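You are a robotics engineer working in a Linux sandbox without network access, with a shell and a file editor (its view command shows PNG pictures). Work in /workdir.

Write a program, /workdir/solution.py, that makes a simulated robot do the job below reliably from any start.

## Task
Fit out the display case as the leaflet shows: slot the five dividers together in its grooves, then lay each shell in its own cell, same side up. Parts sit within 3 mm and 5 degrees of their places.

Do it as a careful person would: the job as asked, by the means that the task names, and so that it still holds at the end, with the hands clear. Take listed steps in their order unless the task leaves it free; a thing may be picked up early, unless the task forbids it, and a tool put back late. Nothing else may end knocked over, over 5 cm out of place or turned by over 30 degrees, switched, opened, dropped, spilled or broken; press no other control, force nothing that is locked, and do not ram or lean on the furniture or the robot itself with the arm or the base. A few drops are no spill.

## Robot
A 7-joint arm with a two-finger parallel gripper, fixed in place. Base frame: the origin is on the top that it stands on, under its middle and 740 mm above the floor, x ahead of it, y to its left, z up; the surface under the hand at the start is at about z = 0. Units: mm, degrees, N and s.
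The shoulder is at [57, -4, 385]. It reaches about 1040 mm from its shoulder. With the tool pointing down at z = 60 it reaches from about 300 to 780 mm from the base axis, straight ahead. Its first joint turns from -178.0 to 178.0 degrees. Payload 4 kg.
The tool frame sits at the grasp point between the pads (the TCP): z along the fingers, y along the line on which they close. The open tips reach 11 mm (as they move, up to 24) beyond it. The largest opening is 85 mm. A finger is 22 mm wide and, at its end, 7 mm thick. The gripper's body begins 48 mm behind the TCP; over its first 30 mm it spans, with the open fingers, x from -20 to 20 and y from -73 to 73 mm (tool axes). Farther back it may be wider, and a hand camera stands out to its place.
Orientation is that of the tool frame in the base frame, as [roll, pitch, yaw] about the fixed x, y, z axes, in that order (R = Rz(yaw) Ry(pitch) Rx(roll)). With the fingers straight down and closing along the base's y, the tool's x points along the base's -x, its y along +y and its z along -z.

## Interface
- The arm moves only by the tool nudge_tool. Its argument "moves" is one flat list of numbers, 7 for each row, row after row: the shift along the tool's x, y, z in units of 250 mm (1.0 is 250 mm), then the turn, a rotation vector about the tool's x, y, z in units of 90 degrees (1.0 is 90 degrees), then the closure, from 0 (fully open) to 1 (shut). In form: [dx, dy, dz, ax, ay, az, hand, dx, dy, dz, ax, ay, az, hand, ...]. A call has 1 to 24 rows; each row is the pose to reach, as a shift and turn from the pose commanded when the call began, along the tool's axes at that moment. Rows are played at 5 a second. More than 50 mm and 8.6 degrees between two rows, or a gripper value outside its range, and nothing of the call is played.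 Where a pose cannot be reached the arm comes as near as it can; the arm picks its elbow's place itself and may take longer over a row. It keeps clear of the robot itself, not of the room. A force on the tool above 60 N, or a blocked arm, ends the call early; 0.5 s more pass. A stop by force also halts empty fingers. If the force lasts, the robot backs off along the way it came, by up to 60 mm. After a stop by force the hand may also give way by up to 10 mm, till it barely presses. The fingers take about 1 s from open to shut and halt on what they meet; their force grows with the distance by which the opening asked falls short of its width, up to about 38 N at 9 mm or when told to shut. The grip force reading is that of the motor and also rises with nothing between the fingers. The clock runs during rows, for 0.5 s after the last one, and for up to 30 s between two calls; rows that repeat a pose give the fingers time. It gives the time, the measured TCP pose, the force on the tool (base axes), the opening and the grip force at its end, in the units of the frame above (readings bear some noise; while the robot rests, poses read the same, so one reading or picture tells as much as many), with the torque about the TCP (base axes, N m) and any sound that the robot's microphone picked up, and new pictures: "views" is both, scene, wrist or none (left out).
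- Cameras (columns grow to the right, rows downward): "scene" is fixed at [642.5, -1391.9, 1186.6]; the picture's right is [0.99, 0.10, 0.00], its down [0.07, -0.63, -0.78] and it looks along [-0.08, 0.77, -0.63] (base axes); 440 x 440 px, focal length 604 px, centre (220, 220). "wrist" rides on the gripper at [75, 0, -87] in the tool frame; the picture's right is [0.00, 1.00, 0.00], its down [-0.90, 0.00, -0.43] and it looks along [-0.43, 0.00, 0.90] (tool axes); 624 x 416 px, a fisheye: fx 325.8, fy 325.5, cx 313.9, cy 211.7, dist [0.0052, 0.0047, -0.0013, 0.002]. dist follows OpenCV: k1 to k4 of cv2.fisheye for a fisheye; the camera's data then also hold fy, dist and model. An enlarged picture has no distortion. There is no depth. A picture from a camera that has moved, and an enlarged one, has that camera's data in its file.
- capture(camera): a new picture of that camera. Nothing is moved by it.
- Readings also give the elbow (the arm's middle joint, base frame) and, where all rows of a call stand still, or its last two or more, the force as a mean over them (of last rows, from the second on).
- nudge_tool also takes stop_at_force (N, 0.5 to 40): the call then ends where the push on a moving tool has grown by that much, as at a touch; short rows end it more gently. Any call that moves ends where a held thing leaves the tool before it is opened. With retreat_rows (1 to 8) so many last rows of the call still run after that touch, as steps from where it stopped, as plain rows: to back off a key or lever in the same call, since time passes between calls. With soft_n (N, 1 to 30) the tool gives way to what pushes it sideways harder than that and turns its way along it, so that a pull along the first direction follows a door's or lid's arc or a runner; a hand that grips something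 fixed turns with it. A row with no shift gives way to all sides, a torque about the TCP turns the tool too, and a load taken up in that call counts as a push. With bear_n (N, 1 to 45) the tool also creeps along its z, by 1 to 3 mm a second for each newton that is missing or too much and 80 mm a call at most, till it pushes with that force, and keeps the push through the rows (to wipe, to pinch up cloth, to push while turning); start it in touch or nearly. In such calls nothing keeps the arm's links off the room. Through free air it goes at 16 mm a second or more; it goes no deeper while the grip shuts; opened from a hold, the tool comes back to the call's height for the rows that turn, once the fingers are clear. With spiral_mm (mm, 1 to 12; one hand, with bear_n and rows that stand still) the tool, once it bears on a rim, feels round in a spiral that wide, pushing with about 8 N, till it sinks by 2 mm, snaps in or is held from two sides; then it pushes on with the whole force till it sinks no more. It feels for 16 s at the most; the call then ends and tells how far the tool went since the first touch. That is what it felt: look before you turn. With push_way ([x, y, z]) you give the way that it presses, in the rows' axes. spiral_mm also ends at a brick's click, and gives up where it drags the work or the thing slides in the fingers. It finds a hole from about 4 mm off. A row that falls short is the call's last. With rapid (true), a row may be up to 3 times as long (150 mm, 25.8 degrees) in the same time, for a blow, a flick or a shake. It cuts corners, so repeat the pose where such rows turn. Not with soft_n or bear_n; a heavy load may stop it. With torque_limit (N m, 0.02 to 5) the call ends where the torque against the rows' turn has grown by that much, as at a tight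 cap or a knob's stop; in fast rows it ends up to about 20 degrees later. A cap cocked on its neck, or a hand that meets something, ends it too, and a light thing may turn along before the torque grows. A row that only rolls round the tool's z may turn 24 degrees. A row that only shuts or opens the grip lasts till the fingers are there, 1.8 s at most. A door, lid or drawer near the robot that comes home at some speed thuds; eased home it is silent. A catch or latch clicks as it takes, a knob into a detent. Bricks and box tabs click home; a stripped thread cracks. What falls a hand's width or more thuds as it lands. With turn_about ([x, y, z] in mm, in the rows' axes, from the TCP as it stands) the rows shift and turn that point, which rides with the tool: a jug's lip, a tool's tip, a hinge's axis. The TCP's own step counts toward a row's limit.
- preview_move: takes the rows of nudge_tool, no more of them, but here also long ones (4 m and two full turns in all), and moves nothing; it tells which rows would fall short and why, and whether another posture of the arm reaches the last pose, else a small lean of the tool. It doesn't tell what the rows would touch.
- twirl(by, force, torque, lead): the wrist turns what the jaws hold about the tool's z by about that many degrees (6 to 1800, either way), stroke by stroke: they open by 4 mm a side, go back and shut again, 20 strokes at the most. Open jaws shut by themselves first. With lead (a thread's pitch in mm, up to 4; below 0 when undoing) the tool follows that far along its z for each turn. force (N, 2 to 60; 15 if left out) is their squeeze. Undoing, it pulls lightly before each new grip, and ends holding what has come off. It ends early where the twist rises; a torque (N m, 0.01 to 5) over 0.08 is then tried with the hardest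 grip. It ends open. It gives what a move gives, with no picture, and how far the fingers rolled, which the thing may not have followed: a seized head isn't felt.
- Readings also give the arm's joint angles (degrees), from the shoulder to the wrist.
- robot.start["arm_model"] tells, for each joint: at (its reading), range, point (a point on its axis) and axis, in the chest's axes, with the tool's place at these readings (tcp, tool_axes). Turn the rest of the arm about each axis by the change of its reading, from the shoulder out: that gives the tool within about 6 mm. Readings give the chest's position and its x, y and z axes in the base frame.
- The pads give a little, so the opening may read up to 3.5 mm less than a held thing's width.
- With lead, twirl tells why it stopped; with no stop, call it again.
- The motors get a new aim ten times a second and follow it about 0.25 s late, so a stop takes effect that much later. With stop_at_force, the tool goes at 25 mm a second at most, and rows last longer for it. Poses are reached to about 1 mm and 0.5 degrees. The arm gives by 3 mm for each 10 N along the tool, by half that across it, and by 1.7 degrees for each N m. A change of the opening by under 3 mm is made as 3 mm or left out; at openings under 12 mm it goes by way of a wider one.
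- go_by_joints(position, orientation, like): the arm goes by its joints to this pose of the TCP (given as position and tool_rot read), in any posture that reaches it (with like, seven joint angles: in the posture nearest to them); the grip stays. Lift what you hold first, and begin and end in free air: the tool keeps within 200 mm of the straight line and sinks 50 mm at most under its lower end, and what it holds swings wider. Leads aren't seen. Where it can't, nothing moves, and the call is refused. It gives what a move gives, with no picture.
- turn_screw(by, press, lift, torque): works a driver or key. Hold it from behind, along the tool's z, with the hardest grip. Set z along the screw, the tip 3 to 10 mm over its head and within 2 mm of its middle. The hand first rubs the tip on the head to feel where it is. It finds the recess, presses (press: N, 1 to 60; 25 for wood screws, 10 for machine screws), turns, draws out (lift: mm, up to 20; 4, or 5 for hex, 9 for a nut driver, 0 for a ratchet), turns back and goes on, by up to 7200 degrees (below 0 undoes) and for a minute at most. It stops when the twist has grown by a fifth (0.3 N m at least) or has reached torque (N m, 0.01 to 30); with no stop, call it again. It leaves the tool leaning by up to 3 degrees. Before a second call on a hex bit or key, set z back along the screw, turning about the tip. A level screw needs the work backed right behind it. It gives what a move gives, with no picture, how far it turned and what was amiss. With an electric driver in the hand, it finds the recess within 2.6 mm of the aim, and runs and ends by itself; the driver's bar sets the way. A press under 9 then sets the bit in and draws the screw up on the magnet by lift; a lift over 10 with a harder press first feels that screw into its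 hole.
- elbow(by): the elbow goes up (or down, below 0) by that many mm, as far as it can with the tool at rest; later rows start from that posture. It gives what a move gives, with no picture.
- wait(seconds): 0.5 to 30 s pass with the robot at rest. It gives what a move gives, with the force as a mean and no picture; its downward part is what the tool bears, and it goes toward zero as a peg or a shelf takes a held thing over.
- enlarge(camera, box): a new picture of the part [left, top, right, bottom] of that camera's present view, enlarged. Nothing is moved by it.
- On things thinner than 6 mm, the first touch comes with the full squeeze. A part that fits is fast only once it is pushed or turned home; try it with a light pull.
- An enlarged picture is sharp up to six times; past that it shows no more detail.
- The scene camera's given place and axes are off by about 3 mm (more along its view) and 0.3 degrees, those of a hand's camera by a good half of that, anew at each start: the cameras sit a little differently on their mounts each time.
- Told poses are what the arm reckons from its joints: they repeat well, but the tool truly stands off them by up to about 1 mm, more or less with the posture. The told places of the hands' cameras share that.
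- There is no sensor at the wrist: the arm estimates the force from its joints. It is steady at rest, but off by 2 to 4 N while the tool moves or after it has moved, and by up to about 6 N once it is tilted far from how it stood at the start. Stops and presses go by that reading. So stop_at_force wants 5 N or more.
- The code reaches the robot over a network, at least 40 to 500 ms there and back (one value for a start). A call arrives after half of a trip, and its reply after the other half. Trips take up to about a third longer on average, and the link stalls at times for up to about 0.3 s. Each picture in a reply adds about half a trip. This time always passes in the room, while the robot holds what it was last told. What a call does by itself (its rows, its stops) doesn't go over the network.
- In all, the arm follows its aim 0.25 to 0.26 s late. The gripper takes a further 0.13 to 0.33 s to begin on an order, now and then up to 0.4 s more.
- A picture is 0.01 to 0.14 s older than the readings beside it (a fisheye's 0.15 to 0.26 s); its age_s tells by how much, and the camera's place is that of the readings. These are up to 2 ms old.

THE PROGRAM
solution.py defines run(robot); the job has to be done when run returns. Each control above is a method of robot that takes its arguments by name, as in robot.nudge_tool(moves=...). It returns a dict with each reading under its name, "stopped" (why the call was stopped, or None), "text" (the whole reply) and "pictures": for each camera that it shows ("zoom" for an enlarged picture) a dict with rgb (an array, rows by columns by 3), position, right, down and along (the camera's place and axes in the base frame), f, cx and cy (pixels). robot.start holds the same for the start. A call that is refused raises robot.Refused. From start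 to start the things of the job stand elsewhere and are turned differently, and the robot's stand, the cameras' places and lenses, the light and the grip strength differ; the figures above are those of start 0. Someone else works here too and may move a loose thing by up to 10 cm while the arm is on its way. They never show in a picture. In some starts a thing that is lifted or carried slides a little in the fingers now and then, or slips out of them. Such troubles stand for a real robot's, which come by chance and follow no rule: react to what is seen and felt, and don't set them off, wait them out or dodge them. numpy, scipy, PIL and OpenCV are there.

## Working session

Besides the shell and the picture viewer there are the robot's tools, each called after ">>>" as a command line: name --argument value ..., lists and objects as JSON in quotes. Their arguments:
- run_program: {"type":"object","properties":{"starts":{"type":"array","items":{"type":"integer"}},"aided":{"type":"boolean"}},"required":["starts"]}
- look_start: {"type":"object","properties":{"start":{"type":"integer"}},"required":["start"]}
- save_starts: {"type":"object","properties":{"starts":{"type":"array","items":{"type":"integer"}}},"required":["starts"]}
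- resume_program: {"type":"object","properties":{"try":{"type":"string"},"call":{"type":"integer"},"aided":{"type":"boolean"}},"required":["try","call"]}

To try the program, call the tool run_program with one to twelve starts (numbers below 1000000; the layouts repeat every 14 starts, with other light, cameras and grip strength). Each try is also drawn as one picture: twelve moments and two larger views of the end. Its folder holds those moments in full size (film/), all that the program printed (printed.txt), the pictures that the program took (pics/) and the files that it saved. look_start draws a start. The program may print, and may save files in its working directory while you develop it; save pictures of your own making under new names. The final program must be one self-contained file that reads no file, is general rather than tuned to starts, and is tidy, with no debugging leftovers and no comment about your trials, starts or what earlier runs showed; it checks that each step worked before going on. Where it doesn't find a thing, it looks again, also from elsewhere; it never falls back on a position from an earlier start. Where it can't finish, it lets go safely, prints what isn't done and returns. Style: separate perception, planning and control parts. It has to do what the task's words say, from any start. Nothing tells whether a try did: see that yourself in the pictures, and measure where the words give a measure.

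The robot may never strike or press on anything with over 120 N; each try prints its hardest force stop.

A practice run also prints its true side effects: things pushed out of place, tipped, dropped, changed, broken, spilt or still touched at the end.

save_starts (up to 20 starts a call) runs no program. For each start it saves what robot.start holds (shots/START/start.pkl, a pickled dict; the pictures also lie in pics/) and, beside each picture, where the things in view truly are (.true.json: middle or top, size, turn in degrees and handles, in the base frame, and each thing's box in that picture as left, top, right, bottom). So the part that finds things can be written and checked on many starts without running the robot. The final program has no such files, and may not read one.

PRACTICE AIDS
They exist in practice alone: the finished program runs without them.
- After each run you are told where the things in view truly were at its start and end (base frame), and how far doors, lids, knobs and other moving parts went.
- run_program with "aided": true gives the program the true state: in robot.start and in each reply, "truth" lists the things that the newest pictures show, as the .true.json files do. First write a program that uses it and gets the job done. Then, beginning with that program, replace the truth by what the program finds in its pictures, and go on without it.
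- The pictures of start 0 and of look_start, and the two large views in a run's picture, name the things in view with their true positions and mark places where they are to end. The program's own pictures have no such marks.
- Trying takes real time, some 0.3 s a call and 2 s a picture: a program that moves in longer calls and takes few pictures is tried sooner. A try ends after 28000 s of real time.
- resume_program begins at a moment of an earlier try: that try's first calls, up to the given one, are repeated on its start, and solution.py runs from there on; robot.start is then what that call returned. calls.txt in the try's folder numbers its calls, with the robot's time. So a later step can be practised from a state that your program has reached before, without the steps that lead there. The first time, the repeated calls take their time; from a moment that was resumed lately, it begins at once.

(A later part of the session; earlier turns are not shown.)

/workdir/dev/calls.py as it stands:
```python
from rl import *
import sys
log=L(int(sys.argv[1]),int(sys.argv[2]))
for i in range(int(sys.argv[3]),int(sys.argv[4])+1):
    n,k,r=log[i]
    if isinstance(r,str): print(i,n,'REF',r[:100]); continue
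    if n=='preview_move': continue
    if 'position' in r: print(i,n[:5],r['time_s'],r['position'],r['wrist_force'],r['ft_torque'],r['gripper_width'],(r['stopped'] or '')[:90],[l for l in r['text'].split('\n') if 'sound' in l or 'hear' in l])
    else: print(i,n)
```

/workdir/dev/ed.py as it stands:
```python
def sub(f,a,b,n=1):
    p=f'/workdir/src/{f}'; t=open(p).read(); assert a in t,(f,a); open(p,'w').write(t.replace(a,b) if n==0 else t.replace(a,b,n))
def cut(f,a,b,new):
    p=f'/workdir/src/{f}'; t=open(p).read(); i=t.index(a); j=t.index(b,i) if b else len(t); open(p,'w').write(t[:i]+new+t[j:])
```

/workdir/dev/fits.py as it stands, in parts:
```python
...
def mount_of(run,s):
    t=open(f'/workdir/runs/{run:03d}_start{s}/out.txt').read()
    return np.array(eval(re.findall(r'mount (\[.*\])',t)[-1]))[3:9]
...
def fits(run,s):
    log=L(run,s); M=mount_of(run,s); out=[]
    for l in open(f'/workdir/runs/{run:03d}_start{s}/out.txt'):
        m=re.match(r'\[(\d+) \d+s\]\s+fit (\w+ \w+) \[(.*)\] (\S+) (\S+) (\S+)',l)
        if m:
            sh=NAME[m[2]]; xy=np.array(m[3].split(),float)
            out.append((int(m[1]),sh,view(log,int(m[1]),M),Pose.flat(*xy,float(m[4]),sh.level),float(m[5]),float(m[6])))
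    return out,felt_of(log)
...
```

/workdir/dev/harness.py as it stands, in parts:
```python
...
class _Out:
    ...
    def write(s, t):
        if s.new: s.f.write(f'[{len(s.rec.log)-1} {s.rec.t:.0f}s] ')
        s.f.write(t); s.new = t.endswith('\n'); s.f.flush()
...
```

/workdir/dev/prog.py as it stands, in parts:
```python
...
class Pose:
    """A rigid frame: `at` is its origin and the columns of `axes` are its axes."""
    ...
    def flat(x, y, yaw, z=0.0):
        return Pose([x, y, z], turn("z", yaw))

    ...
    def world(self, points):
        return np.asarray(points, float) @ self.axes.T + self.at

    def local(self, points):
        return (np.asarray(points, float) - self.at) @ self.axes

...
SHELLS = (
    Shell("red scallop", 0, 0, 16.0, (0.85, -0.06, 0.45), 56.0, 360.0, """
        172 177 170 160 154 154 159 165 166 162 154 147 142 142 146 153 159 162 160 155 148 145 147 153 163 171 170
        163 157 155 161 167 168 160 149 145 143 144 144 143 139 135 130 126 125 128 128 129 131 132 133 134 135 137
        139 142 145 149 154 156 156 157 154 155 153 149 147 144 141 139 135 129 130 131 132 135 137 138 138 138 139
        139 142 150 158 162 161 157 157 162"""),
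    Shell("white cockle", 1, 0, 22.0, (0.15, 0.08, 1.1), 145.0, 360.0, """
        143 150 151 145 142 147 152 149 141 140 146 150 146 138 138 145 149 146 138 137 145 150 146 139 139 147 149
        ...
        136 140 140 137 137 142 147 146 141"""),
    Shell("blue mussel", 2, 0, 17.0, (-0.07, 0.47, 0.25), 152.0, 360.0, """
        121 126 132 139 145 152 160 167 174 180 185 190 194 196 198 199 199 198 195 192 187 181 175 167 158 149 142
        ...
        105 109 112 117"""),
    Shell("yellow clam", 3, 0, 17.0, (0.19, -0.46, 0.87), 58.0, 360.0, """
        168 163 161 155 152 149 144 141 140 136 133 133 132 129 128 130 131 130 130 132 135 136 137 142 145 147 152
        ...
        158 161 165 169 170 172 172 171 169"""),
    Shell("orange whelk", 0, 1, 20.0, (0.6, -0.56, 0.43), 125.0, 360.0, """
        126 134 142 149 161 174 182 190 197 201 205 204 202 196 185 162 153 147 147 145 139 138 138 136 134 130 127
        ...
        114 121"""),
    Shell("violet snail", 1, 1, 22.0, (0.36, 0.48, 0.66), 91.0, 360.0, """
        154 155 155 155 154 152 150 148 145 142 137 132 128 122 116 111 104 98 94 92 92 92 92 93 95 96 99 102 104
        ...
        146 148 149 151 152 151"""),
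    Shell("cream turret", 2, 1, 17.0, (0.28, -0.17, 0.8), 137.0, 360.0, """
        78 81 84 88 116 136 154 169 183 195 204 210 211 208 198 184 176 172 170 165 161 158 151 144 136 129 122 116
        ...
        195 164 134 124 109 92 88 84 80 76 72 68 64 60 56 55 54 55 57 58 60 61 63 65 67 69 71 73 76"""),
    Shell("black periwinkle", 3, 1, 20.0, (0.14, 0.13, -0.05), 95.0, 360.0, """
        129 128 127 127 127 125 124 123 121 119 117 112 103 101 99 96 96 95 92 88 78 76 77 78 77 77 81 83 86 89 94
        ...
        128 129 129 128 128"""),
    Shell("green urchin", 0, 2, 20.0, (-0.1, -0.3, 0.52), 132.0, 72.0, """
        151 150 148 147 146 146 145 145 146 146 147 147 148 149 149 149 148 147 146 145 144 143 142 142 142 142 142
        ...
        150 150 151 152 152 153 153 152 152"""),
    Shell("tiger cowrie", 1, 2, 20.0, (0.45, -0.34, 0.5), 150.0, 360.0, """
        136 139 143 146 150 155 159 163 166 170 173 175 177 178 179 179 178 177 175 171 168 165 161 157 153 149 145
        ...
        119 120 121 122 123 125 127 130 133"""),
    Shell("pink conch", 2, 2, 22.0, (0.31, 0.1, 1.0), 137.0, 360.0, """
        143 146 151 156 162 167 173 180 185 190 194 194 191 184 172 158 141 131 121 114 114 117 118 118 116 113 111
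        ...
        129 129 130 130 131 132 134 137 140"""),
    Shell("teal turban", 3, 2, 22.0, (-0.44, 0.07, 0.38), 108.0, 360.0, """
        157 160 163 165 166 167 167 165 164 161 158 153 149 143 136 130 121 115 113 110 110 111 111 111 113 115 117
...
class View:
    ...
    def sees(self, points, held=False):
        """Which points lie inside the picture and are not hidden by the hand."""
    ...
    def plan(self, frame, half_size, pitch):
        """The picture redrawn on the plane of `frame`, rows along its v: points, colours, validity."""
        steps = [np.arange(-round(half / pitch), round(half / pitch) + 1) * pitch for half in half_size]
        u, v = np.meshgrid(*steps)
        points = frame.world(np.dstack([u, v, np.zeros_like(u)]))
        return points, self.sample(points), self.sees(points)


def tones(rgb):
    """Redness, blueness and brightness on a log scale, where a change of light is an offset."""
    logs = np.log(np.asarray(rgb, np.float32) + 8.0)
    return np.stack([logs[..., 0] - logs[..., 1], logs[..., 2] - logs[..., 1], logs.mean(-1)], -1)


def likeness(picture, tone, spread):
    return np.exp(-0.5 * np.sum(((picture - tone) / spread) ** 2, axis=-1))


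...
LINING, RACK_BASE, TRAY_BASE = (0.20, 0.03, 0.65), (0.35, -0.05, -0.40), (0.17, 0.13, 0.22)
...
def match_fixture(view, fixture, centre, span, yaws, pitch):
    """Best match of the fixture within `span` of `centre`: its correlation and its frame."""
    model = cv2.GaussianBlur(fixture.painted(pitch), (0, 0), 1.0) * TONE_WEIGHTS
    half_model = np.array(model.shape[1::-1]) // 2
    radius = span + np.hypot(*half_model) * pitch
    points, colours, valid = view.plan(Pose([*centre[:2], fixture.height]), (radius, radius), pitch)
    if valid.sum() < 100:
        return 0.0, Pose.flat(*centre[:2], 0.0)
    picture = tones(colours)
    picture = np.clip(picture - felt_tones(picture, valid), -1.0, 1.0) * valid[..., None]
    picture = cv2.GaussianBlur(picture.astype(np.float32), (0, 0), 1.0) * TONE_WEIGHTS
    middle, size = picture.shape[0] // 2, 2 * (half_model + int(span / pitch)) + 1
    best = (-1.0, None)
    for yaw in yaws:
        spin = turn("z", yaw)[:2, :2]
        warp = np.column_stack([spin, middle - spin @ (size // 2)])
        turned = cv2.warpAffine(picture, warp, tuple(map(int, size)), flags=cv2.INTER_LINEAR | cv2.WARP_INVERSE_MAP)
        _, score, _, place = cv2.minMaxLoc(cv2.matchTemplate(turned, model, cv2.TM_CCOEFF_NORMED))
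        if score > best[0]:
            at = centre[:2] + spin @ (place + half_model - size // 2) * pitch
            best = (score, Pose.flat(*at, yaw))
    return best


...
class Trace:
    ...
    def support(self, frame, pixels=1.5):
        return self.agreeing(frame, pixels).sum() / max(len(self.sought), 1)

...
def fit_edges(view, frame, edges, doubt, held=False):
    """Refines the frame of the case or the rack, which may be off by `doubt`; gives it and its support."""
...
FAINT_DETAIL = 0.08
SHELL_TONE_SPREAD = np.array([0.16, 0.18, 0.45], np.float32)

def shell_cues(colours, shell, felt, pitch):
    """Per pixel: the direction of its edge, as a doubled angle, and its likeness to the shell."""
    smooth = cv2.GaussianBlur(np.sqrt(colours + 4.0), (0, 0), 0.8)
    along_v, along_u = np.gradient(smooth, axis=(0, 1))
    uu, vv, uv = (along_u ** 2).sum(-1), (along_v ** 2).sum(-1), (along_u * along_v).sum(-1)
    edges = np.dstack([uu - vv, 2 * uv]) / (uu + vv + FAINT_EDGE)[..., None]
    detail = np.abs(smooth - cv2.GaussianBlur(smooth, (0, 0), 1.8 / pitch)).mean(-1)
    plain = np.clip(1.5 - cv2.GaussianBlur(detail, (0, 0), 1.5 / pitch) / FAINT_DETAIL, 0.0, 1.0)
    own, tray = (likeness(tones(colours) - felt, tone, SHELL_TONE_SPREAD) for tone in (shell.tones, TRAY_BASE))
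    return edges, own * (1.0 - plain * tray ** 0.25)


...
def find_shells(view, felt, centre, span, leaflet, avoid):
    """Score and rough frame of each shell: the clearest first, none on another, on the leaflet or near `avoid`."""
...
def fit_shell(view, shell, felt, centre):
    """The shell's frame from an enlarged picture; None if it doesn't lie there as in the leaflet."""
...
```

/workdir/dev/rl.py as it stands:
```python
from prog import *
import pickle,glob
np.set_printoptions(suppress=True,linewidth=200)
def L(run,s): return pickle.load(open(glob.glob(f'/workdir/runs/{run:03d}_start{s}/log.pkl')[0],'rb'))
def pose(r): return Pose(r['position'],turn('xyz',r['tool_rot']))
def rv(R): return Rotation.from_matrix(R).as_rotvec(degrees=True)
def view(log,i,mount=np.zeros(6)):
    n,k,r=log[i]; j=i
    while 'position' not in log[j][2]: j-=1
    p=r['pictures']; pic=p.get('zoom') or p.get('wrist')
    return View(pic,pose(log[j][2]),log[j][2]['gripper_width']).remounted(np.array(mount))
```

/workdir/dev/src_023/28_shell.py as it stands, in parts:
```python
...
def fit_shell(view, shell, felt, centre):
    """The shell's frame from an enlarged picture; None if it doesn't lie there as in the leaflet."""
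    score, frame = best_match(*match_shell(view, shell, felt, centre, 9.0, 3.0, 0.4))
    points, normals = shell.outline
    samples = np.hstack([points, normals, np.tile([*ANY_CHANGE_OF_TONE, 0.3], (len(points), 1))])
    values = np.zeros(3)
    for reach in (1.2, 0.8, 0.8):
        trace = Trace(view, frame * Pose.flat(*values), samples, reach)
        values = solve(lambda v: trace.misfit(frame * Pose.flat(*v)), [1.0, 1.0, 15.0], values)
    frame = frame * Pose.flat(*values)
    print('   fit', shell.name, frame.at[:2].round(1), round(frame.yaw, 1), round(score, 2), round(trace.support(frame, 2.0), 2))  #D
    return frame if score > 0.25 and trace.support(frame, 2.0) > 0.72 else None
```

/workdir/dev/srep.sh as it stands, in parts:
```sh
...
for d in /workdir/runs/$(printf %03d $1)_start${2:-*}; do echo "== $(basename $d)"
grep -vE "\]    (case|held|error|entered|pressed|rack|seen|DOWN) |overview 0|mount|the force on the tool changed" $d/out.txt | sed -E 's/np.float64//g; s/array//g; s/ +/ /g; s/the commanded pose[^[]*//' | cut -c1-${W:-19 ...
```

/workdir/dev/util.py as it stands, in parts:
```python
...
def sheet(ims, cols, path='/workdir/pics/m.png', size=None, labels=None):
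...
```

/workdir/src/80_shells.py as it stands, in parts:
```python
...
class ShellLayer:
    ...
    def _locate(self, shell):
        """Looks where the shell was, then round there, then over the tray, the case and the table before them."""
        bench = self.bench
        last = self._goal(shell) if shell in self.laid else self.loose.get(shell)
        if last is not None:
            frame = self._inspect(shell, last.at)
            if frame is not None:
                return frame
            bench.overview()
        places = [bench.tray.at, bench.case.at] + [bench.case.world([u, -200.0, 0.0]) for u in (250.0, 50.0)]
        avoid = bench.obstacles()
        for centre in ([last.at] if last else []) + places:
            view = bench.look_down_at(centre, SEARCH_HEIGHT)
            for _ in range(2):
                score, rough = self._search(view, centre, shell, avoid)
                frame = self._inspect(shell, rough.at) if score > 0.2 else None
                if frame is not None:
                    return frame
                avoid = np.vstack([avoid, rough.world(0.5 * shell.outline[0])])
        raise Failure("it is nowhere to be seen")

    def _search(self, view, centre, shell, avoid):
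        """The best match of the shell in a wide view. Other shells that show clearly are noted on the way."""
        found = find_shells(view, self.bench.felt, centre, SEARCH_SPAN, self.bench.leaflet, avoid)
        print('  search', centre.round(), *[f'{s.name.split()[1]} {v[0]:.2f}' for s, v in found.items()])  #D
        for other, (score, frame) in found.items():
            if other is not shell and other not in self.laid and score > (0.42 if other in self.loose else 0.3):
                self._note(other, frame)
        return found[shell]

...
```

```bash
cd /workdir/dev; cp prog.py old_prog.py; python3 - <<'E'
from ed import *
import re
new={'red scallop':(0.9,-0.07,0.2),'white cockle':(0.16,0.05,0.95),'blue mussel':(-0.06,0.47,0.1),'yellow clam':(0.28,-0.63,0.7),'orange whelk':(0.65,-0.63,0.2),'violet snail':(0.38,0.51,0.5),'cream turret':(0.33,-0.23,0.5),'black periwinkle':(0.15,0.12,-0.15),'green urchin':(-0.09,-0.32,0.3),'tiger cowrie':(0.49,-0.35,0.25),'pink conch':(0.5,0.1,0.8),'teal turban':(-0.42,0.06,0.25)}
p='/workdir/src/12_shells.py'; t=open(p).read()
for n,v in new.items(): t,c=re.subn(r'(Shell\("%s", \d, \d, [\d.]+, )\(.*?\)'%n,lambda m:m[1]+str(v),t); assert c==1
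open(p,'w').write(t)
sub('20_view.py','def likeness(','''def exposed(tone, gain):
    """The tones that a colour shows once it is brighter by `gain`, where a channel may be cut off."""
    red, blue, light = tone
    logs = np.array([red, 0.0, blue]) + light + gain - (red + blue) / 3
    return tones(np.minimum(np.exp(logs) - 8.0, 255.0))


def likeness(''')
sub('28_shell.py','''    own, tray = (likeness(tones(colours) - felt, tone, SHELL_TONE_SPREAD) for tone in (shell.tones, TRAY_BASE))
''','''    picture = tones(colours)
    own = np.max([likeness(picture, exposed(felt + shell.tones, gain), SHELL_TONE_SPREAD) for gain in EXPOSURES], axis=0)
    tray = likeness(picture, felt + TRAY_BASE, SHELL_TONE_SPREAD)
''')
sub('28_shell.py','SHELL_TONE_SPREAD = ','EXPOSURES = (0.0, 0.3, 0.6)\nSHELL_TONE_SPREAD = ')
E
python3 build.py; cat > t_x.py <<'E'
from fits import *
import old_prog as O, prog as N, io, contextlib
from multiprocessing import Pool
def one(a):
    run,s=a; log=L(run,s); M=mount_of(run,s); F,felt=fits(run,s); R=[]; seen={}
    for i,sh,v,f,sc,sup in F:
        if sup<0.72 or seen.get(sh,0)>=2: continue
        seen[sh]=seen.get(sh,0)+1
        with contextlib.redirect_stdout(io.StringIO()) as b: N.fit_shell(v,sh,felt,f.at)
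        R.append([SHELLS.index(sh),sc,*map(float,b.getvalue().split()[-2:])])
    txt=open(f'/workdir/runs/{run:03d}_start{s}/out.txt').read()
    m=re.search(r'\[(\d+) \d+s\] +search \[(.*?)\]',txt); v=view(log,int(m[1]),M); c=np.array(m[2].split(),float)
    first={}
    for i,sh,_,f,sc,sup in F:
        if sup>.72: first.setdefault(sh.name,f)
    P=[eval(x) for x in re.findall(r'\(.*?\)',re.search(r'overview \d.*',txt)[0])]; leaf=Pose.flat(*P[0])*Pose.flat(*P[3]); S=[]
    for mod in (O,N):
        found=mod.find_shells(v,felt,c,160.,leaf,np.array([[0,0,0.]]))
        S.append([sc*(1 if sh.name not in first or np.linalg.norm(f.at-first[sh.name].at)<6 else -1) for sh in mod.SHELLS for sc,f in [found[sh]]])
    return R,S
with Pool(2) as p: Q=p.map(one,[(24,s) for s in (401,402,403,405,406,407,408,409,410)]+[(20,303),(20,305),(19,302),(19,301)])
R=np.array(sum([o[0] for o in Q],[])); S=np.array([o[1] for o in Q])
for k,sh in enumerate(SHELLS):
    r=R[R[:,0]==k]; print(sh.name[:14].ljust(14),'old',r[:,1].min(),'new',r[:,2].min(),np.median(r[:,2]).round(2),'sup',r[:,3].min(),'| search',S[:,0,k].min().round(2),S[:,1,k].min().round(2),np.median(S[:,1,k]).round(2))
E
python3 t_x.py
```

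```text
red scallop    old 0.2 new 0.49 0.67 sup 0.97 | search 0.3 0.45 0.6
white cockle   old 0.58 new 0.71 0.84 sup 0.96 | search 0.51 0.6 0.75
blue mussel    old 0.41 new 0.52 0.66 sup 0.79 | search 0.37 0.57 0.63
yellow clam    old 0.28 new 0.47 0.68 sup 0.97 | search 0.29 0.47 0.68
orange whelk   old 0.34 new 0.43 0.6 sup 0.81 | search 0.31 0.34 0.46
violet snail   old 0.34 new 0.5 0.72 sup 0.83 | search 0.42 0.65 0.74
cream turret   old 0.36 new 0.46 0.66 sup 0.96 | search -0.53 0.51 0.61
black periwink old 0.41 new 0.51 0.56 sup 0.84 | search -0.58 -0.66 0.54
green urchin   old 0.3 new 0.47 0.66 sup 0.94 | search 0.49 0.68 0.76
tiger cowrie   old 0.31 new 0.55 0.63 sup 0.93 | search -0.48 0.55 0.59
pink conch     old 0.23 new 0.57 0.7 sup 0.88 | search -0.54 -0.76 0.77
teal turban    old 0.36 new 0.48 0.59 sup 0.78 | search 0.37 0.54 0.58
```

```bash
cd /workdir/dev; python3 - <<'E'
from ed import *
sub('80_shells.py','(0.42 if other in self.loose else 0.3)','(0.5 if other in self.loose else 0.36)')
sub('80_shells.py','if score > 0.2 else None','if score > 0.25 else None')
sub('28_shell.py','trace.support(frame, 2.0) > 0.72','trace.support(frame, 2.0) > 0.68')
E
python3 build.py harness; sed -n '/^\[3[0-9] /,/^\[47 /p' ../runs/024_start405/out.txt | tail -9 | cut -c1-150;  python3 calls.py 24 405 41 47 | cut -c1-200; grep -h DOWN ../runs/024_*/out.txt | awk '{printf "%s ", $4}'; echo; grep -h pressed ../runs/024_*/out.txt | sed -E 's/.*pressed \[ *[^ ]+ +[^ ]+ +([^ ]+) *\].*/\1/' | sort -n | tail -12 | tr '\n' ' '
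```

```text
[41 56s]    held [0.   0.05 0.  ] 1.0 0.09292947500944138
[41 56s]    error 0.02 0.16 0.04
[44 58s]    case [0.06 0.01] 0.02 0.95
[44 58s]    held [ 0.   -0.09  0.  ] 1.0 -0.17675595730543137
[44 58s]    entered [-0.18 -0.09  0.  ] [ 1.4 -1.7 -0.1]
[45 60s]   STOP stopped in row 5: the force on the tool changed by as much as was asked; the commanded pose now lies on the ro [344.1 327.   42.7] [34
[46 62s]   STOP stopped in row 2: the force on the tool changed by as much as was asked; the commanded pose now lies on the ro [344.4 327.4  42.7] [34
[46 62s]    DOWN 2.0 [0.39 0.51 0.11] [ 0.5 -1.  -0.9] [ 25.3  59.6 -26.5  97.2  20.3  39.1 118.9]
[47 63s] back long divider: it didn't go into its grooves
41 capture
42 nudge 57.4 [344.5, 326.5, 53.9] [1.2, -1.6, -0.3] [0.09, 0.08, 0.06] 4.8  []
43 nudge 58.2 [344.6, 326.6, 53.9] [1.4, -1.7, -0.1] [0.1, 0.09, 0.07] 4.8  []
44 capture
45 nudge 60.3 [344.1, 327.0, 42.7] [0.3, -1.4, 0.9] [0.16, 0.07, 0.07] 4.8 stopped in row 5: the force on the tool changed by as much as was asked; the commanded pos []
46 nudge 61.5 [344.4, 327.4, 42.7] [0.5, -1.0, -0.9] [0.01, 0.1, 0.0] 4.8 stopped in row 2: the force on the tool changed by as much as was asked; the commanded pos []
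47 nudge 62.9 [344.4, 327.1, 71.3] [-0.4, -1.2, -0.1] [0.04, -0.06, -0.29] 4.8  []
-0.2 -0.1 -0.9 -0.4 -0.4 -0.0 -0.4 -0.4 -0.3 -0.1 -0.3 0.1 6.9 -0.6 -0.3 0.3 -0.2 -0.3 -0.1 2.0 -0.2 -0.4 0.1 0.1 -0.3 0.2 0.1 -0.1 0.1 0.1 -0.1 0.1 -0.4 -0.1 0.2 0.0 -0.3 -0.1 0.3 -0.1 -0.3 -0.1 -1.1 -0.6 -0.4 0.0 -0.2 -0.5 1.9 -0.3 0.1 0.2 -1.5 -1.8 -0.4 -0.3 9.9 0.4 
-0.9 -0.9 -0.9 -0.8 -0.8 -0.7 -0.7 -0.7 -0.7 -0.7 -0.7 -0.6 
```

>>> run_program --starts '[404,411,412,413,414,402]'

```text
start 404: the program ran to its end; ended at 1000 s after 691 calls; force stops 0; side effects: none; picture: runs/027_start404/film.png
truly, at the start (base frame, mm): display case middle [472.0, -81.0, 20.0], turned -44.0 degrees; long divider middle [228.0, 103.0, 19.0], turned -48.0 degrees; long divider middle [288.0, 157.0, 19.0], turned -48.0 degrees; short divider middle [198.0, 77.0, 19.0], turned -48.0 degrees; short divider middle [258.0, 130.0, 19.0], turned -48.0 degrees; short divider middle [317.0, 184.0, 19.0], turned -48.0 degrees; scallop shell middle [697.0, -236.0, 16.0], turned 29.0 degrees; cockle shell middle [655.0, -369.0, 19.0], turned 44.0 degrees; mussel shell middle [696.0, -147.0, 16.0], turned 53.0 degrees; clam shell middle [654.0, -280.0, 16.0], turned 68.0 degrees; whelk shell middle [786.0, -238.0, 18.0], turned 27.0 degrees; snail shell middle [564.0, -279.0, 19.0], turned 20.0 degrees; turret shell middle [699.0, -325.0, 16.0], turned 55.0 degrees; periwinkle shell middle [741.0, -193.0, 18.0], turned 40.0 degrees; urchin shell middle [608.0, -235.0, 18.0], turned 31.0 degrees; tiger cowrie shell middle [743.0, -282.0, 18.0], turned 66.0 degrees
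truly, at the end (base frame, mm): display case middle [472.0, -81.0, 20.0], turned -44.0 degrees; long divider middle [461.0, -91.0, 19.0], turned -44.0 degrees; long divider middle [504.0, -48.0, 19.0], turned -44.0 degrees; short divider middle [527.0, -111.0, 19.0], turned 46.0 degrees; short divider middle [483.0, -69.0, 19.0], turned 46.0 degrees; short divider middle [439.0, -27.0, 19.0], turned 46.0 degrees; scallop shell middle [459.0, 37.0, 16.0], turned 15.0 degrees; cockle shell middle [502.0, -5.0, 19.0], turned 16.0 degrees; mussel shell middle [547.0, -48.0, 16.0], turned 16.0 degrees; clam shell middle [591.0, -89.0, 16.0], turned 15.0 degrees; whelk shell middle [418.0, -7.0, 18.0], turned 14.0 degrees; snail shell middle [460.0, -50.0, 19.0], turned 17.0 degrees; turret shell middle [503.0, -91.0, 16.0], turned 16.0 degrees; periwinkle shell middle [549.0, -132.0, 18.0], turned 17.0 degrees; urchin shell middle [376.0, -51.0, 18.0], turned 16.0 degrees; tiger cowrie shell middle [418.0, -92.0, 18.0], turned 15.0 degrees
[690 996s] SHELL teal turban [-0.2  0.7] 0.4
[691 1000s] done

start 411: the program ran to its end; ended at 975 s after 664 calls; force stops 0; side effects: none; picture: runs/027_start411/film.png
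truly, at the start (base frame, mm): display case middle [455.0, -71.0, 20.0], turned -48.0 degrees; long divider middle [218.0, 140.0, 19.0], turned -48.0 degrees; long divider middle [278.0, 193.0, 19.0], turned -48.0 degrees; short divider middle [189.0, 113.0, 19.0], turned -48.0 degrees; short divider middle [248.0, 166.0, 19.0], turned -48.0 degrees; short divider middle [308.0, 220.0, 19.0], turned -48.0 degrees; scallop shell middle [697.0, -236.0, 16.0], turned 29.0 degrees; cockle shell middle [655.0, -369.0, 19.0], turned 44.0 degrees; mussel shell middle [696.0, -147.0, 16.0], turned 53.0 degrees; clam shell middle [654.0, -280.0, 16.0], turned 68.0 degrees; whelk shell middle [786.0, -238.0, 18.0], turned 27.0 degrees; snail shell middle [564.0, -279.0, 19.0], turned 20.0 degrees; turret shell middle [699.0, -325.0, 16.0], turned 55.0 degrees; periwinkle shell middle [741.0, -193.0, 18.0], turned 40.0 degrees; urchin shell middle [608.0, -235.0, 18.0], turned 31.0 degrees; tiger cowrie shell middle [743.0, -282.0, 18.0], turned 66.0 degrees
truly, at the end (base frame, mm): display case middle [455.0, -71.0, 20.0], turned -48.0 degrees; long divider middle [444.0, -81.0, 19.0], turned -48.0 degrees; long divider middle [489.0, -40.0, 19.0], turned -48.0 degrees; short divider middle [507.0, -105.0, 19.0], turned 42.0 degrees; short divider middle [466.0, -61.0, 27.0], turned 42.0 degrees; short divider middle [426.0, -15.0, 19.0], turned 42.0 degrees; scallop shell middle [450.0, 48.0, 16.0], turned 12.0 degrees; cockle shell middle [492.0, 4.0, 19.0], turned 11.0 degrees; mussel shell middle [531.0, -43.0, 16.0], turned 11.0 degrees; clam shell middle [572.0, -87.0, 16.0], turned 11.0 degrees; whelk shell middle [404.0, 8.0, 18.0], turned 12.0 degrees; snail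 shell middle [446.0, -38.0, 19.0], turned 13.0 degrees; turret shell middle [486.0, -84.0, 16.0], turned 12.0 degrees; periwinkle shell middle [528.0, -128.0, 18.0], turned 12.0 degrees; urchin shell middle [361.0, -34.0, 18.0], turned 10.0 degrees; tiger cowrie shell middle [400.0, -79.0, 18.0], turned 13.0 degrees
[663 971s] SHELL teal turban [0.1 1.6] -0.2
[664 975s] not done: pressing the dividers flush

start 412: the program ran to its end; ended at 1193 s after 725 calls; force stops 0; side effects: none; picture: runs/027_start412/film.png
truly, at the start (base frame, mm): display case middle [376.0, 269.0, 20.0], turned 7.0 degrees; long divider middle [30.0, 261.0, 19.0], turned 2.0 degrees; long divider middle [27.0, 341.0, 19.0], turned 2.0 degrees; short divider middle [32.0, 221.0, 19.0], turned 2.0 degrees; short divider middle [28.0, 301.0, 19.0], turned 2.0 degrees; short divider middle [25.0, 381.0, 19.0], turned 2.0 degrees; scallop shell middle [660.0, 325.0, 16.0], turned 74.0 degrees; cockle shell middle [724.0, 202.0, 19.0], turned 89.0 degrees; mussel shell middle [596.0, 388.0, 16.0], turned 98.0 degrees; clam shell middle [660.0, 264.0, 16.0], turned 113.0 degrees; whelk shell middle [724.0, 387.0, 18.0], turned 72.0 degrees; snail shell middle [596.0, 202.0, 19.0], turned 65.0 degrees; turret shell middle [724.0, 264.0, 16.0], turned 100.0 degrees; periwinkle shell middle [660.0, 388.0, 18.0], turned 85.0 degrees; urchin shell middle [596.0, 264.0, 18.0], turned 76.0 degrees; tiger cowrie shell middle [724.0, 326.0, 18.0], turned 111.0 degrees
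truly, at the end (base frame, mm): display case middle [376.0, 269.0, 20.0], turned 7.0 degrees; long divider middle [378.0, 255.0, 19.0], turned 7.0 degrees; long divider middle [370.0, 315.0, 19.0], turned 7.0 degrees; short divider middle [435.0, 293.0, 19.0], turned 97.0 degrees; short divider middle [374.0, 285.0, 19.0], turned 97.0 degrees; short divider middle [314.0, 277.0, 19.0], turned 97.0 degrees; scallop shell middle [276.0, 333.0, 16.0], turned 66.0 degrees; cockle shell middle [338.0, 342.0, 19.0], turned 68.0 degrees; mussel shell middle [397.0, 349.0, 16.0], turned 68.0 degrees; clam shell middle [458.0, 356.0, 16.0], turned 66.0 degrees; whelk shell middle [724.0, 387.0, 18.0], turned 72.0 degrees; snail shell middle [345.0, 281.0, 19.0], turned 66.0 degrees; turret shell middle [404.0, 288.0, 16.0], turned 69.0 degrees; periwinkle shell middle [466.0, 297.0, 18.0], turned 68.0 degrees; urchin shell middle [291.0, 212.0, 18.0], turned 69.0 degrees; tiger cowrie shell middle [352.0, 220.0, 18.0], turned 65.0 degrees
[724 1189s] SHELL teal turban [-0.1  1.4] -0.1
[725 1193s] not done: orange whelk

start 413: the program ran to its end; ended at 845 s after 643 calls; force stops 0; side effects: none; picture: runs/027_start413/film.png
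truly, at the start (base frame, mm): display case middle [386.0, 284.0, 20.0], turned 0.0 degrees; long divider middle [80.0, 263.0, 19.0], turned 3.0 degrees; long divider middle [76.0, 343.0, 19.0], turned 3.0 degrees; short divider middle [81.0, 223.0, 19.0], turned 3.0 degrees; short divider middle [78.0, 303.0, 19.0], turned 3.0 degrees; short divider middle [74.0, 383.0, 19.0], turned 3.0 degrees; scallop shell middle [660.0, 326.0, 16.0], turned 74.0 degrees; cockle shell middle [724.0, 202.0, 19.0], turned 89.0 degrees; mussel shell middle [596.0, 388.0, 16.0], turned 98.0 degrees; clam shell middle [660.0, 264.0, 16.0], turned 113.0 degrees; whelk shell middle [724.0, 388.0, 18.0], turned 72.0 degrees; snail shell middle [596.0, 202.0, 19.0], turned 65.0 degrees; turret shell middle [724.0, 264.0, 16.0], turned 100.0 degrees; periwinkle shell middle [660.0, 388.0, 18.0], turned 85.0 degrees; urchin shell middle [596.0, 264.0, 18.0], turned 76.0 degrees; tiger cowrie shell middle [724.0, 326.0, 18.0], turned 111.0 degrees
truly, at the end (base frame, mm): display case middle [386.0, 284.0, 20.0], turned 0.0 degrees; long divider middle [386.0, 270.0, 19.0], turned 0.0 degrees; long divider middle [386.0, 330.0, 19.0], turned 0.0 degrees; short divider middle [447.0, 300.0, 19.0], turned 90.0 degrees; short divider middle [386.0, 300.0, 19.0], turned 90.0 degrees; short divider middle [325.0, 300.0, 19.0], turned 90.0 degrees; scallop shell middle [294.0, 362.0, 16.0], turned 58.0 degrees; cockle shell middle [356.0, 361.0, 19.0], turned 60.0 degrees; mussel shell middle [417.0, 361.0, 16.0], turned 60.0 degrees; clam shell middle [478.0, 361.0, 16.0], turned 59.0 degrees; whelk shell middle [295.0, 300.0, 18.0], turned 59.0 degrees; snail shell middle [356.0,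 300.0, 19.0], turned 61.0 degrees; turret shell middle [416.0, 299.0, 16.0], turned 59.0 degrees; periwinkle shell middle [477.0, 300.0, 18.0], turned 61.0 degrees; urchin shell middle [295.0, 239.0, 18.0], turned 62.0 degrees; tiger cowrie shell middle [355.0, 239.0, 18.0], turned 60.0 degrees
[642 841s] SHELL teal turban [-0.  1.] 0.1
[643 845s] done

start 414: the program ran to its end; ended at 992 s after 592 calls; force stops 0; side effects: none; picture: runs/027_start414/film.png
truly, at the start (base frame, mm): display case middle [480.0, -86.0, 20.0], turned -45.0 degrees; long divider middle [219.0, 115.0, 19.0], turned -28.0 degrees; long divider middle [257.0, 186.0, 19.0], turned -28.0 degrees; short divider middle [200.0, 80.0, 19.0], turned -28.0 degrees; short divider middle [238.0, 151.0, 19.0], turned -28.0 degrees; short divider middle [276.0, 221.0, 19.0], turned -28.0 degrees; scallop shell middle [697.0, -236.0, 16.0], turned 29.0 degrees; cockle shell middle [655.0, -369.0, 19.0], turned 44.0 degrees; mussel shell middle [696.0, -147.0, 16.0], turned 53.0 degrees; clam shell middle [654.0, -280.0, 16.0], turned 68.0 degrees; whelk shell middle [786.0, -238.0, 18.0], turned 27.0 degrees; snail shell middle [564.0, -279.0, 19.0], turned 20.0 degrees; turret shell middle [699.0, -325.0, 16.0], turned 55.0 degrees; periwinkle shell middle [741.0, -193.0, 18.0], turned 40.0 degrees; urchin shell middle [608.0, -235.0, 18.0], turned 31.0 degrees; tiger cowrie shell middle [743.0, -282.0, 18.0], turned 66.0 degrees
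truly, at the end (base frame, mm): display case middle [480.0, -86.0, 20.0], turned -45.0 degrees; long divider middle [357.0, -213.0, 34.0], turned -110.0 degrees; long divider middle [389.0, -242.0, 35.0], turned -127.0 degrees; short divider middle [200.0, 80.0, 19.0], turned -28.0 degrees; short divider middle [379.0, -236.0, 45.0], turned -40.0 degrees; short divider middle [400.0, -173.0, 59.0], turned -35.0 degrees; scallop shell middle [697.0, -236.0, 16.0], turned 29.0 degrees; cockle shell middle [655.0, -369.0, 19.0], turned 44.0 degrees; mussel shell middle [696.0, -147.0, 16.0], turned 53.0 degrees; clam shell middle [654.0, -280.0, 16.0], turned 68.0 degrees; whelk shell middle [786.0, -238.0, 18.0], turned 27.0 degrees; snail shell middle [564.0, -279.0, 19.0], turned 20.0 degrees; turret shell middle [699.0, -325.0, 16.0], turned 55.0 degrees; periwinkle shell middle [741.0, -193.0, 18.0], turned 40.0 degrees; urchin shell middle [608.0, -235.0, 18.0], turned 31.0 degrees; tiger cowrie shell middle [743.0, -282.0, 18.0], turned 66.0 degrees
90s] middle short divider: the fingers met something on their way down
[592 992s] not done: middle short divider, right short divider, red scallop, white cockle, blue mussel, yellow clam, orange whelk, violet snail, cream turret, black periwinkle, green urchin, tiger cowrie, pink conch, teal turban

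start 402: the program ran to its end; ended at 1088 s after 722 calls; force stops 0; side effects: none; picture: runs/027_start402/film.png
truly, at the start (base frame, mm): display case middle [478.0, -77.0, 20.0], turned -41.0 degrees; long divider middle [217.0, 135.0, 19.0], turned -47.0 degrees; long divider middle [276.0, 190.0, 19.0], turned -47.0 degrees; short divider middle [188.0, 108.0, 19.0], turned -47.0 degrees; short divider middle [246.0, 163.0, 19.0], turned -47.0 degrees; short divider middle [305.0, 217.0, 19.0], turned -47.0 degrees; scallop shell middle [697.0, -236.0, 16.0], turned 29.0 degrees; cockle shell middle [655.0, -369.0, 19.0], turned 44.0 degrees; mussel shell middle [696.0, -147.0, 16.0], turned 53.0 degrees; clam shell middle [654.0, -280.0, 16.0], turned 68.0 degrees; whelk shell middle [786.0, -238.0, 18.0], turned 27.0 degrees; snail shell middle [564.0, -279.0, 19.0], turned 20.0 degrees; turret shell middle [699.0, -325.0, 16.0], turned 55.0 degrees; periwinkle shell middle [741.0, -193.0, 18.0], turned 40.0 degrees; urchin shell middle [608.0, -235.0, 18.0], turned 31.0 degrees; tiger cowrie shell middle [743.0, -282.0, 18.0], turned 66.0 degrees
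truly, at the end (base frame, mm): display case middle [478.0, -77.0, 20.0], turned -41.0 degrees; long divider middle [469.0, -88.0, 19.0], turned -41.0 degrees; long divider middle [509.0, -43.0, 19.0], turned -41.0 degrees; short divider middle [535.0, -106.0, 19.0], turned 49.0 degrees; short divider middle [489.0, -65.0, 19.0], turned 49.0 degrees; short divider middle [443.0, -25.0, 19.0], turned 49.0 degrees; scallop shell middle [460.0, 41.0, 16.0], turned 18.0 degrees; cockle shell middle [506.0, -1.0, 19.0], turned 19.0 degrees; mussel shell middle [552.0, -40.0, 16.0], turned 19.0 degrees; clam shell middle [598.0, -80.0, 16.0], turned 18.0 degrees; whelk shell middle [420.0, -6.0, 18.0], turned 18.0 degrees; snail shell middle [467.0, -47.0, 19.0], turned 19.0 degrees; turret shell middle [510.0, -85.0, 16.0], turned 18.0 degrees; periwinkle shell middle [558.0, -126.0, 18.0], turned 19.0 degrees; urchin shell middle [380.0, -51.0, 18.0], turned 18.0 degrees; tiger cowrie shell middle [425.0, -92.0, 18.0], turned 18.0 degrees
[721 1083s] SHELL teal turban [-0.1  0.3] -0.5
[722 1087s] done
```

```bash
cd /workdir/dev; echo 411; grep -E "DOWN|pressed|seated|DIVIDER" ../runs/027_start411/out.txt | tail -16 | sed -E 's/ +/ /g' | cut -c1-90; echo 414; sed -n '/left short divider (/,$p' ../runs/027_start414/out.txt | grep -vE "\]    (case|rack|error) |overview|parked" | sed -E 's/ +/ /g; s/the commanded pose[^[]*//; s/the force on the tool changed by as much as was asked/F/' | cut -c1-125 | head -42; echo 412; grep whelk ../runs/027_start412/out.txt | grep -v search | head -4 | cut -c1-100
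```

```text
411
[138 187s] seated 1.0 [0. 0.28 0.21]
[145 204s] DIVIDER middle short divider (-5.0, 20.0) [0. 0. 0.]
[169 240s] DOWN -1.0 [0.59 0.05 0.38] [-1.5 1.9 16.2] [ 35.3 73.2 59.3 98.4 -51.4 58.3 -96
[172 244s] seated 0.94 [0. 0.7 0.67]
[179 262s] DIVIDER right short divider (70.0, 30.0) [30. 0. 0.]
[202 291s] DIVIDER right short divider (-5.0, 12.0) [0. 0. 0.]
[227 326s] DOWN -1.0 [0.7 0.6 0.11] [-1.4 2.1 15.1] [ 25.3 70.9 57.5 96.6 -57.1 55.4 -85.9
[230 330s] seated 0.97 [0. 1.01 0.34]
[239 350s] pressed [ 0. -0.3 -0.8] [ 0.7 -0.1 1.7]
[242 355s] pressed [ 0.4 0. -0.8] [ 0.6 -1.7 1.2]
[245 360s] pressed [ 0.3 -0.1 6.5] [ 0.4 -0.2 0.4]
[246 362s] pressed [-0.1 -0.4 6.2] [-0.3 0.2 2.5]
[249 366s] pressed [ 0.5 0. 12.7] [0.6 0. 1.9]
[250 368s] pressed [ 0.3 -0.1 12.4] [0.1 0.1 3.4]
[253 372s] pressed [ 0.5 -0.5 -0.8] [-2.9 0.6 12.5]
[256 377s] pressed [-0.1 0. -0.4] [ 1.1 -0.1 1.1]
414
[96 148s] DIVIDER left short divider (-5.0, 12.0) [0. 0. 0.]
[100 153s] seen [0. 0.3 0. ] 0.99 [ 24.1 46.1 -14.5 128.4 -0.7 11.8 117.5]
[108 173s] held [0. 0.05 0. ] 0.97 -0.9983871028525755
[117 185s] held [ 0. -0.12 -0. ] 1.0 0.19911492615938187
[120 188s] held [0. 0.12 0. ] 1.0 -0.37013424932956696
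[120 188s] entered [-0.37 0.12 -0. ] [-1.6 0.6 1.3]
[121 190s] DOWN -1.8 [0.29 0.18 0.01] [-4. 1. 16.4] [ 38.1 69.2 58.6 110.4 -64.1 51.7 -80.7]
[124 195s] seated 1.0 [0. 0.78 0.21]
[129 203s] DIVIDER middle short divider (-5.0, 20.0) [0. 0. 0.]
[133 208s] seen [ 0. -0.3 0. ] 1.0 [ 37.7 48.6 24.5 136.4 -70.4 34.8 -156. ]
[140 222s] held [ 0. -0.11 0. ] 0.97 1.243801613803953
[152 238s] held [0. 0.05 0. ] 0.97 -0.08158773928880692
[153 240s] STOP stopped in row 3: F; [493.5 -73. 55.9] [492.8 -73.6 54.1] [ 18.1 59.5 29.8 94.3 -15.5 45.7 -121. ]
[155 241s] held [0. 0.24 0. ] 1.0 -1.3851793557405472
[155 241s] entered [-1.39 0.24 -0. ] [1.8 2.4 1.3]
[156 243s] middle short divider: it didn't go into its grooves
[167 270s] resync [ 1.8 -1.3 6. ]
[168 272s] STOP stopped in row 7: F; [ 362.8 -209.8 37.1] [ 362.6 -209.2 27.1] [-48.6 58.5 -17.9 100.2 17.8 44.3 156.8]
[169 273s] rested [-0.7 -0. 4.2] [ 0.4 -2.2 2.6]
[173 279s] resync [-0.1 1.6 -1.6]
[176 282s] DIVIDER middle short divider (-5.0, 12.0) [0. 0. 0.]
[180 286s] seen [-0. -1.7 0. ] 0.37 [-46.1 50.8 -13.9 110. 16.5 33.3 156.5]
[181 289s] middle short divider: it doesn't stand where it did
[192 309s] bar [ 359. -208. 22.] (array([ 404., -152., 15.]), -45)
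[201 317s] stray [ -1.5 -10.4 32.6 0.5 0.3 23.1] [7.0, 11.5, 14.4] 3510
[201 317s] STRAY [ 395.1 -158.2 47.6] -44.5 [-0. 0.39 0.92]
[207 336s] stray grip [0. 9. 9.] 29.2
[211 348s] stray gripped 5.1 [-0.3 0.7 2.3] [0. 0.3 0.6]
[212 349s] STOP stopped in row 4: the held thing left the tool; [ 395.1 -158.1 97.9] [ 395.2 -158.3 97.7] [-14.9 40.8 14.5 12
[212 349s] middle short divider: the arm stopped on its way
[223 365s] bar [ 395. -158. 86.] (array([ 356., -148., 15.]), 48)
[232 372s] stray [-29.9 -3.2 24.2 -2.4 -11.9 -11.1] [16.9, 9.9, 10.6] 3870
[232 372s] STRAY [ 338.8 -171.9 39.2] 45.6 [ 0.21 -0.19 0.96]
[236 378s] stray grip [ 0. -4. 11.] 25.1
[239 385s] STOP stopped in row 4: F; [ 335.6 -175.7 83.8] [ 335.6 -175.1 60.8] [-55.9 43.4 -16.1 130.5 -7.4 7.3 96.9]
[240 386s] STOP stopped in row 3: F; [ 335.8 -175.6 82.2] [ 335.6 -175.1 60.8] [-55.9 43.7 -16.1 130.4 -7.2 7.1 96.7]
[241 389s] STOP stopped in row 6: F; [ 335.5 -175.1 69.9] [ 335.6 -175.1 60.8] [-55.8 46. -16. 130.5 -6.7 4.8 96.6]
[242 390s] STOP stopped in row 3: F; [ 335. -174.5 68.7] [ 335.6 -175.1 60.8] [-55.8 46.2 -16. 130.6 -6.5 4.5 96.5]
[244 393s] stray gripped 0.0 [-0.1 0.7 -1.3] [-0.2 0.3 9.7]
[246 396s] middle short divider: the fingers missed it
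[256 409s] bar [ 337. -174. 121.] (array([ 366., -164., 15.]), 60)
[265 417s] stray [-29.7 1.2 21.2 -0. -11.7 -31.6] [22.6, 14.7, 9.7] 3690
412
[362 615s]    fit orange whelk [723.3 387. ] 12.0 0.71 0.97
[363 618s] orange whelk: no grip is in reach
[375 634s]    fit orange whelk [723.3 386.7] 12.0 0.71 0.96
[376 637s] orange whelk: no grip is in reach
```

```bash
cd /workdir/dev; sed -n '/^\[145 /,/^\[172 /p' ../runs/027_start411/out.txt | grep -E "held|error|entered|case" | sed -E 's/ +/ /g' | cut -c1-60 | paste - - ; python3 calls.py 27 411 165 170 | cut -c1-110;  python3 calls.py 27 414 151 158 | cut -c1-110; python3 - <<'E'
from fits import *
ims=[]
log=L(27,411); M=mount_of(27,411)
caps=[i for i,(n,k,r) in enumerate(log) if n=='capture' and k['camera']=='wrist']
c=Pose.flat(455,-71,-48)*Pose([0,15,0])
for i in [j for j in caps if 163<j<=172][-3:]:
    v=view(log,i,M); ims.append(v.rgb[:,170:460])
for i in caps:
    v=view(log,i,M); e=c.local(v.camera.at)
    if i>260 and abs(e[0])<40 and e[1]>40 and e[2]<200 and v.sees(c.world([0,92,30])):
        f,_=fit_edges(v,c,case_edges,2.); ims.append(v.plan(f*Pose([0,85,25.7]),(14.5,20.8),.1)[1][::-1]); print(i,f.local(v.camera.at).round())
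        if len(ims)>=4: break
sheet(ims,4)
E
```

```text
[157 227s] case [-0.21 -0.44] 0.09 0.93	[157 227s] held [-0. 0.51 0. ] 1.0 -0.24735762854106724
[165 236s] case [0.46 0.26] -0.05 0.59	[165 236s] held [ 0. -0.03 0. ] 0.89 -0.16676170378923416
[165 236s] error 0.14 0.29 0.04	[168 238s] case [ 0.08 -0.08] 0.01 0.59
[168 238s] held [0. 0.03 0. ] 1.0 0.790662620216608	[168 238s] entered [0.79 0.03 0. ] [-0.6 2.2 5.6]
165 capture
166 nudge 237.5 [470.6, -58.4, 56.4] [-0.7, 2.2, 5.7] [-0.07, -0.18, 0.1] 5.2  []
167 nudge 238.3 [470.6, -58.4, 56.4] [-0.6, 2.2, 5.6] [-0.07, -0.18, 0.11] 5.2  []
168 capture
169 nudge 240.5 [470.6, -58.3, 40.5] [-1.5, 1.9, 16.2] [0.04, 0.15, -0.12] 5.2  []
170 nudge 242.6 [470.4, -58.6, 40.4] [-0.3, -0.1, -0.5] [-0.09, 0.01, -0.15] 14.8  []
151 nudge 238.0 [492.5, -74.0, 66.0] [-0.2, 0.5, 1.0] [-0.2, 0.01, -0.05] 4.9  []
152 capture
153 nudge 240.4 [493.5, -73.0, 55.9] [-0.2, 0.6, 2.1] [-0.17, 0.02, -0.05] 4.9 stopped in row 3: the force on 
154 nudge 241.4 [493.4, -73.0, 56.0] [1.8, 2.4, 1.3] [-0.18, 0.0, -0.06] 4.9  []
155 capture
156 nudge 243.4 [492.9, -74.3, 76.2] [-0.8, 0.0, -0.8] [-0.1, -0.05, -0.18] 4.9  []
157 nudge 244.7 [492.4, -74.0, 110.1] [-0.3, -0.2, -0.3] [-0.22, -0.06, -0.03] 4.9  []
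158 elbow 246.4 [492.7, -73.9, 109.8] [-0.2, 0.3, -0.1] [-0.25, 0.0, -0.15] 4.9  []
300 [ 13. 121. 165.]
```

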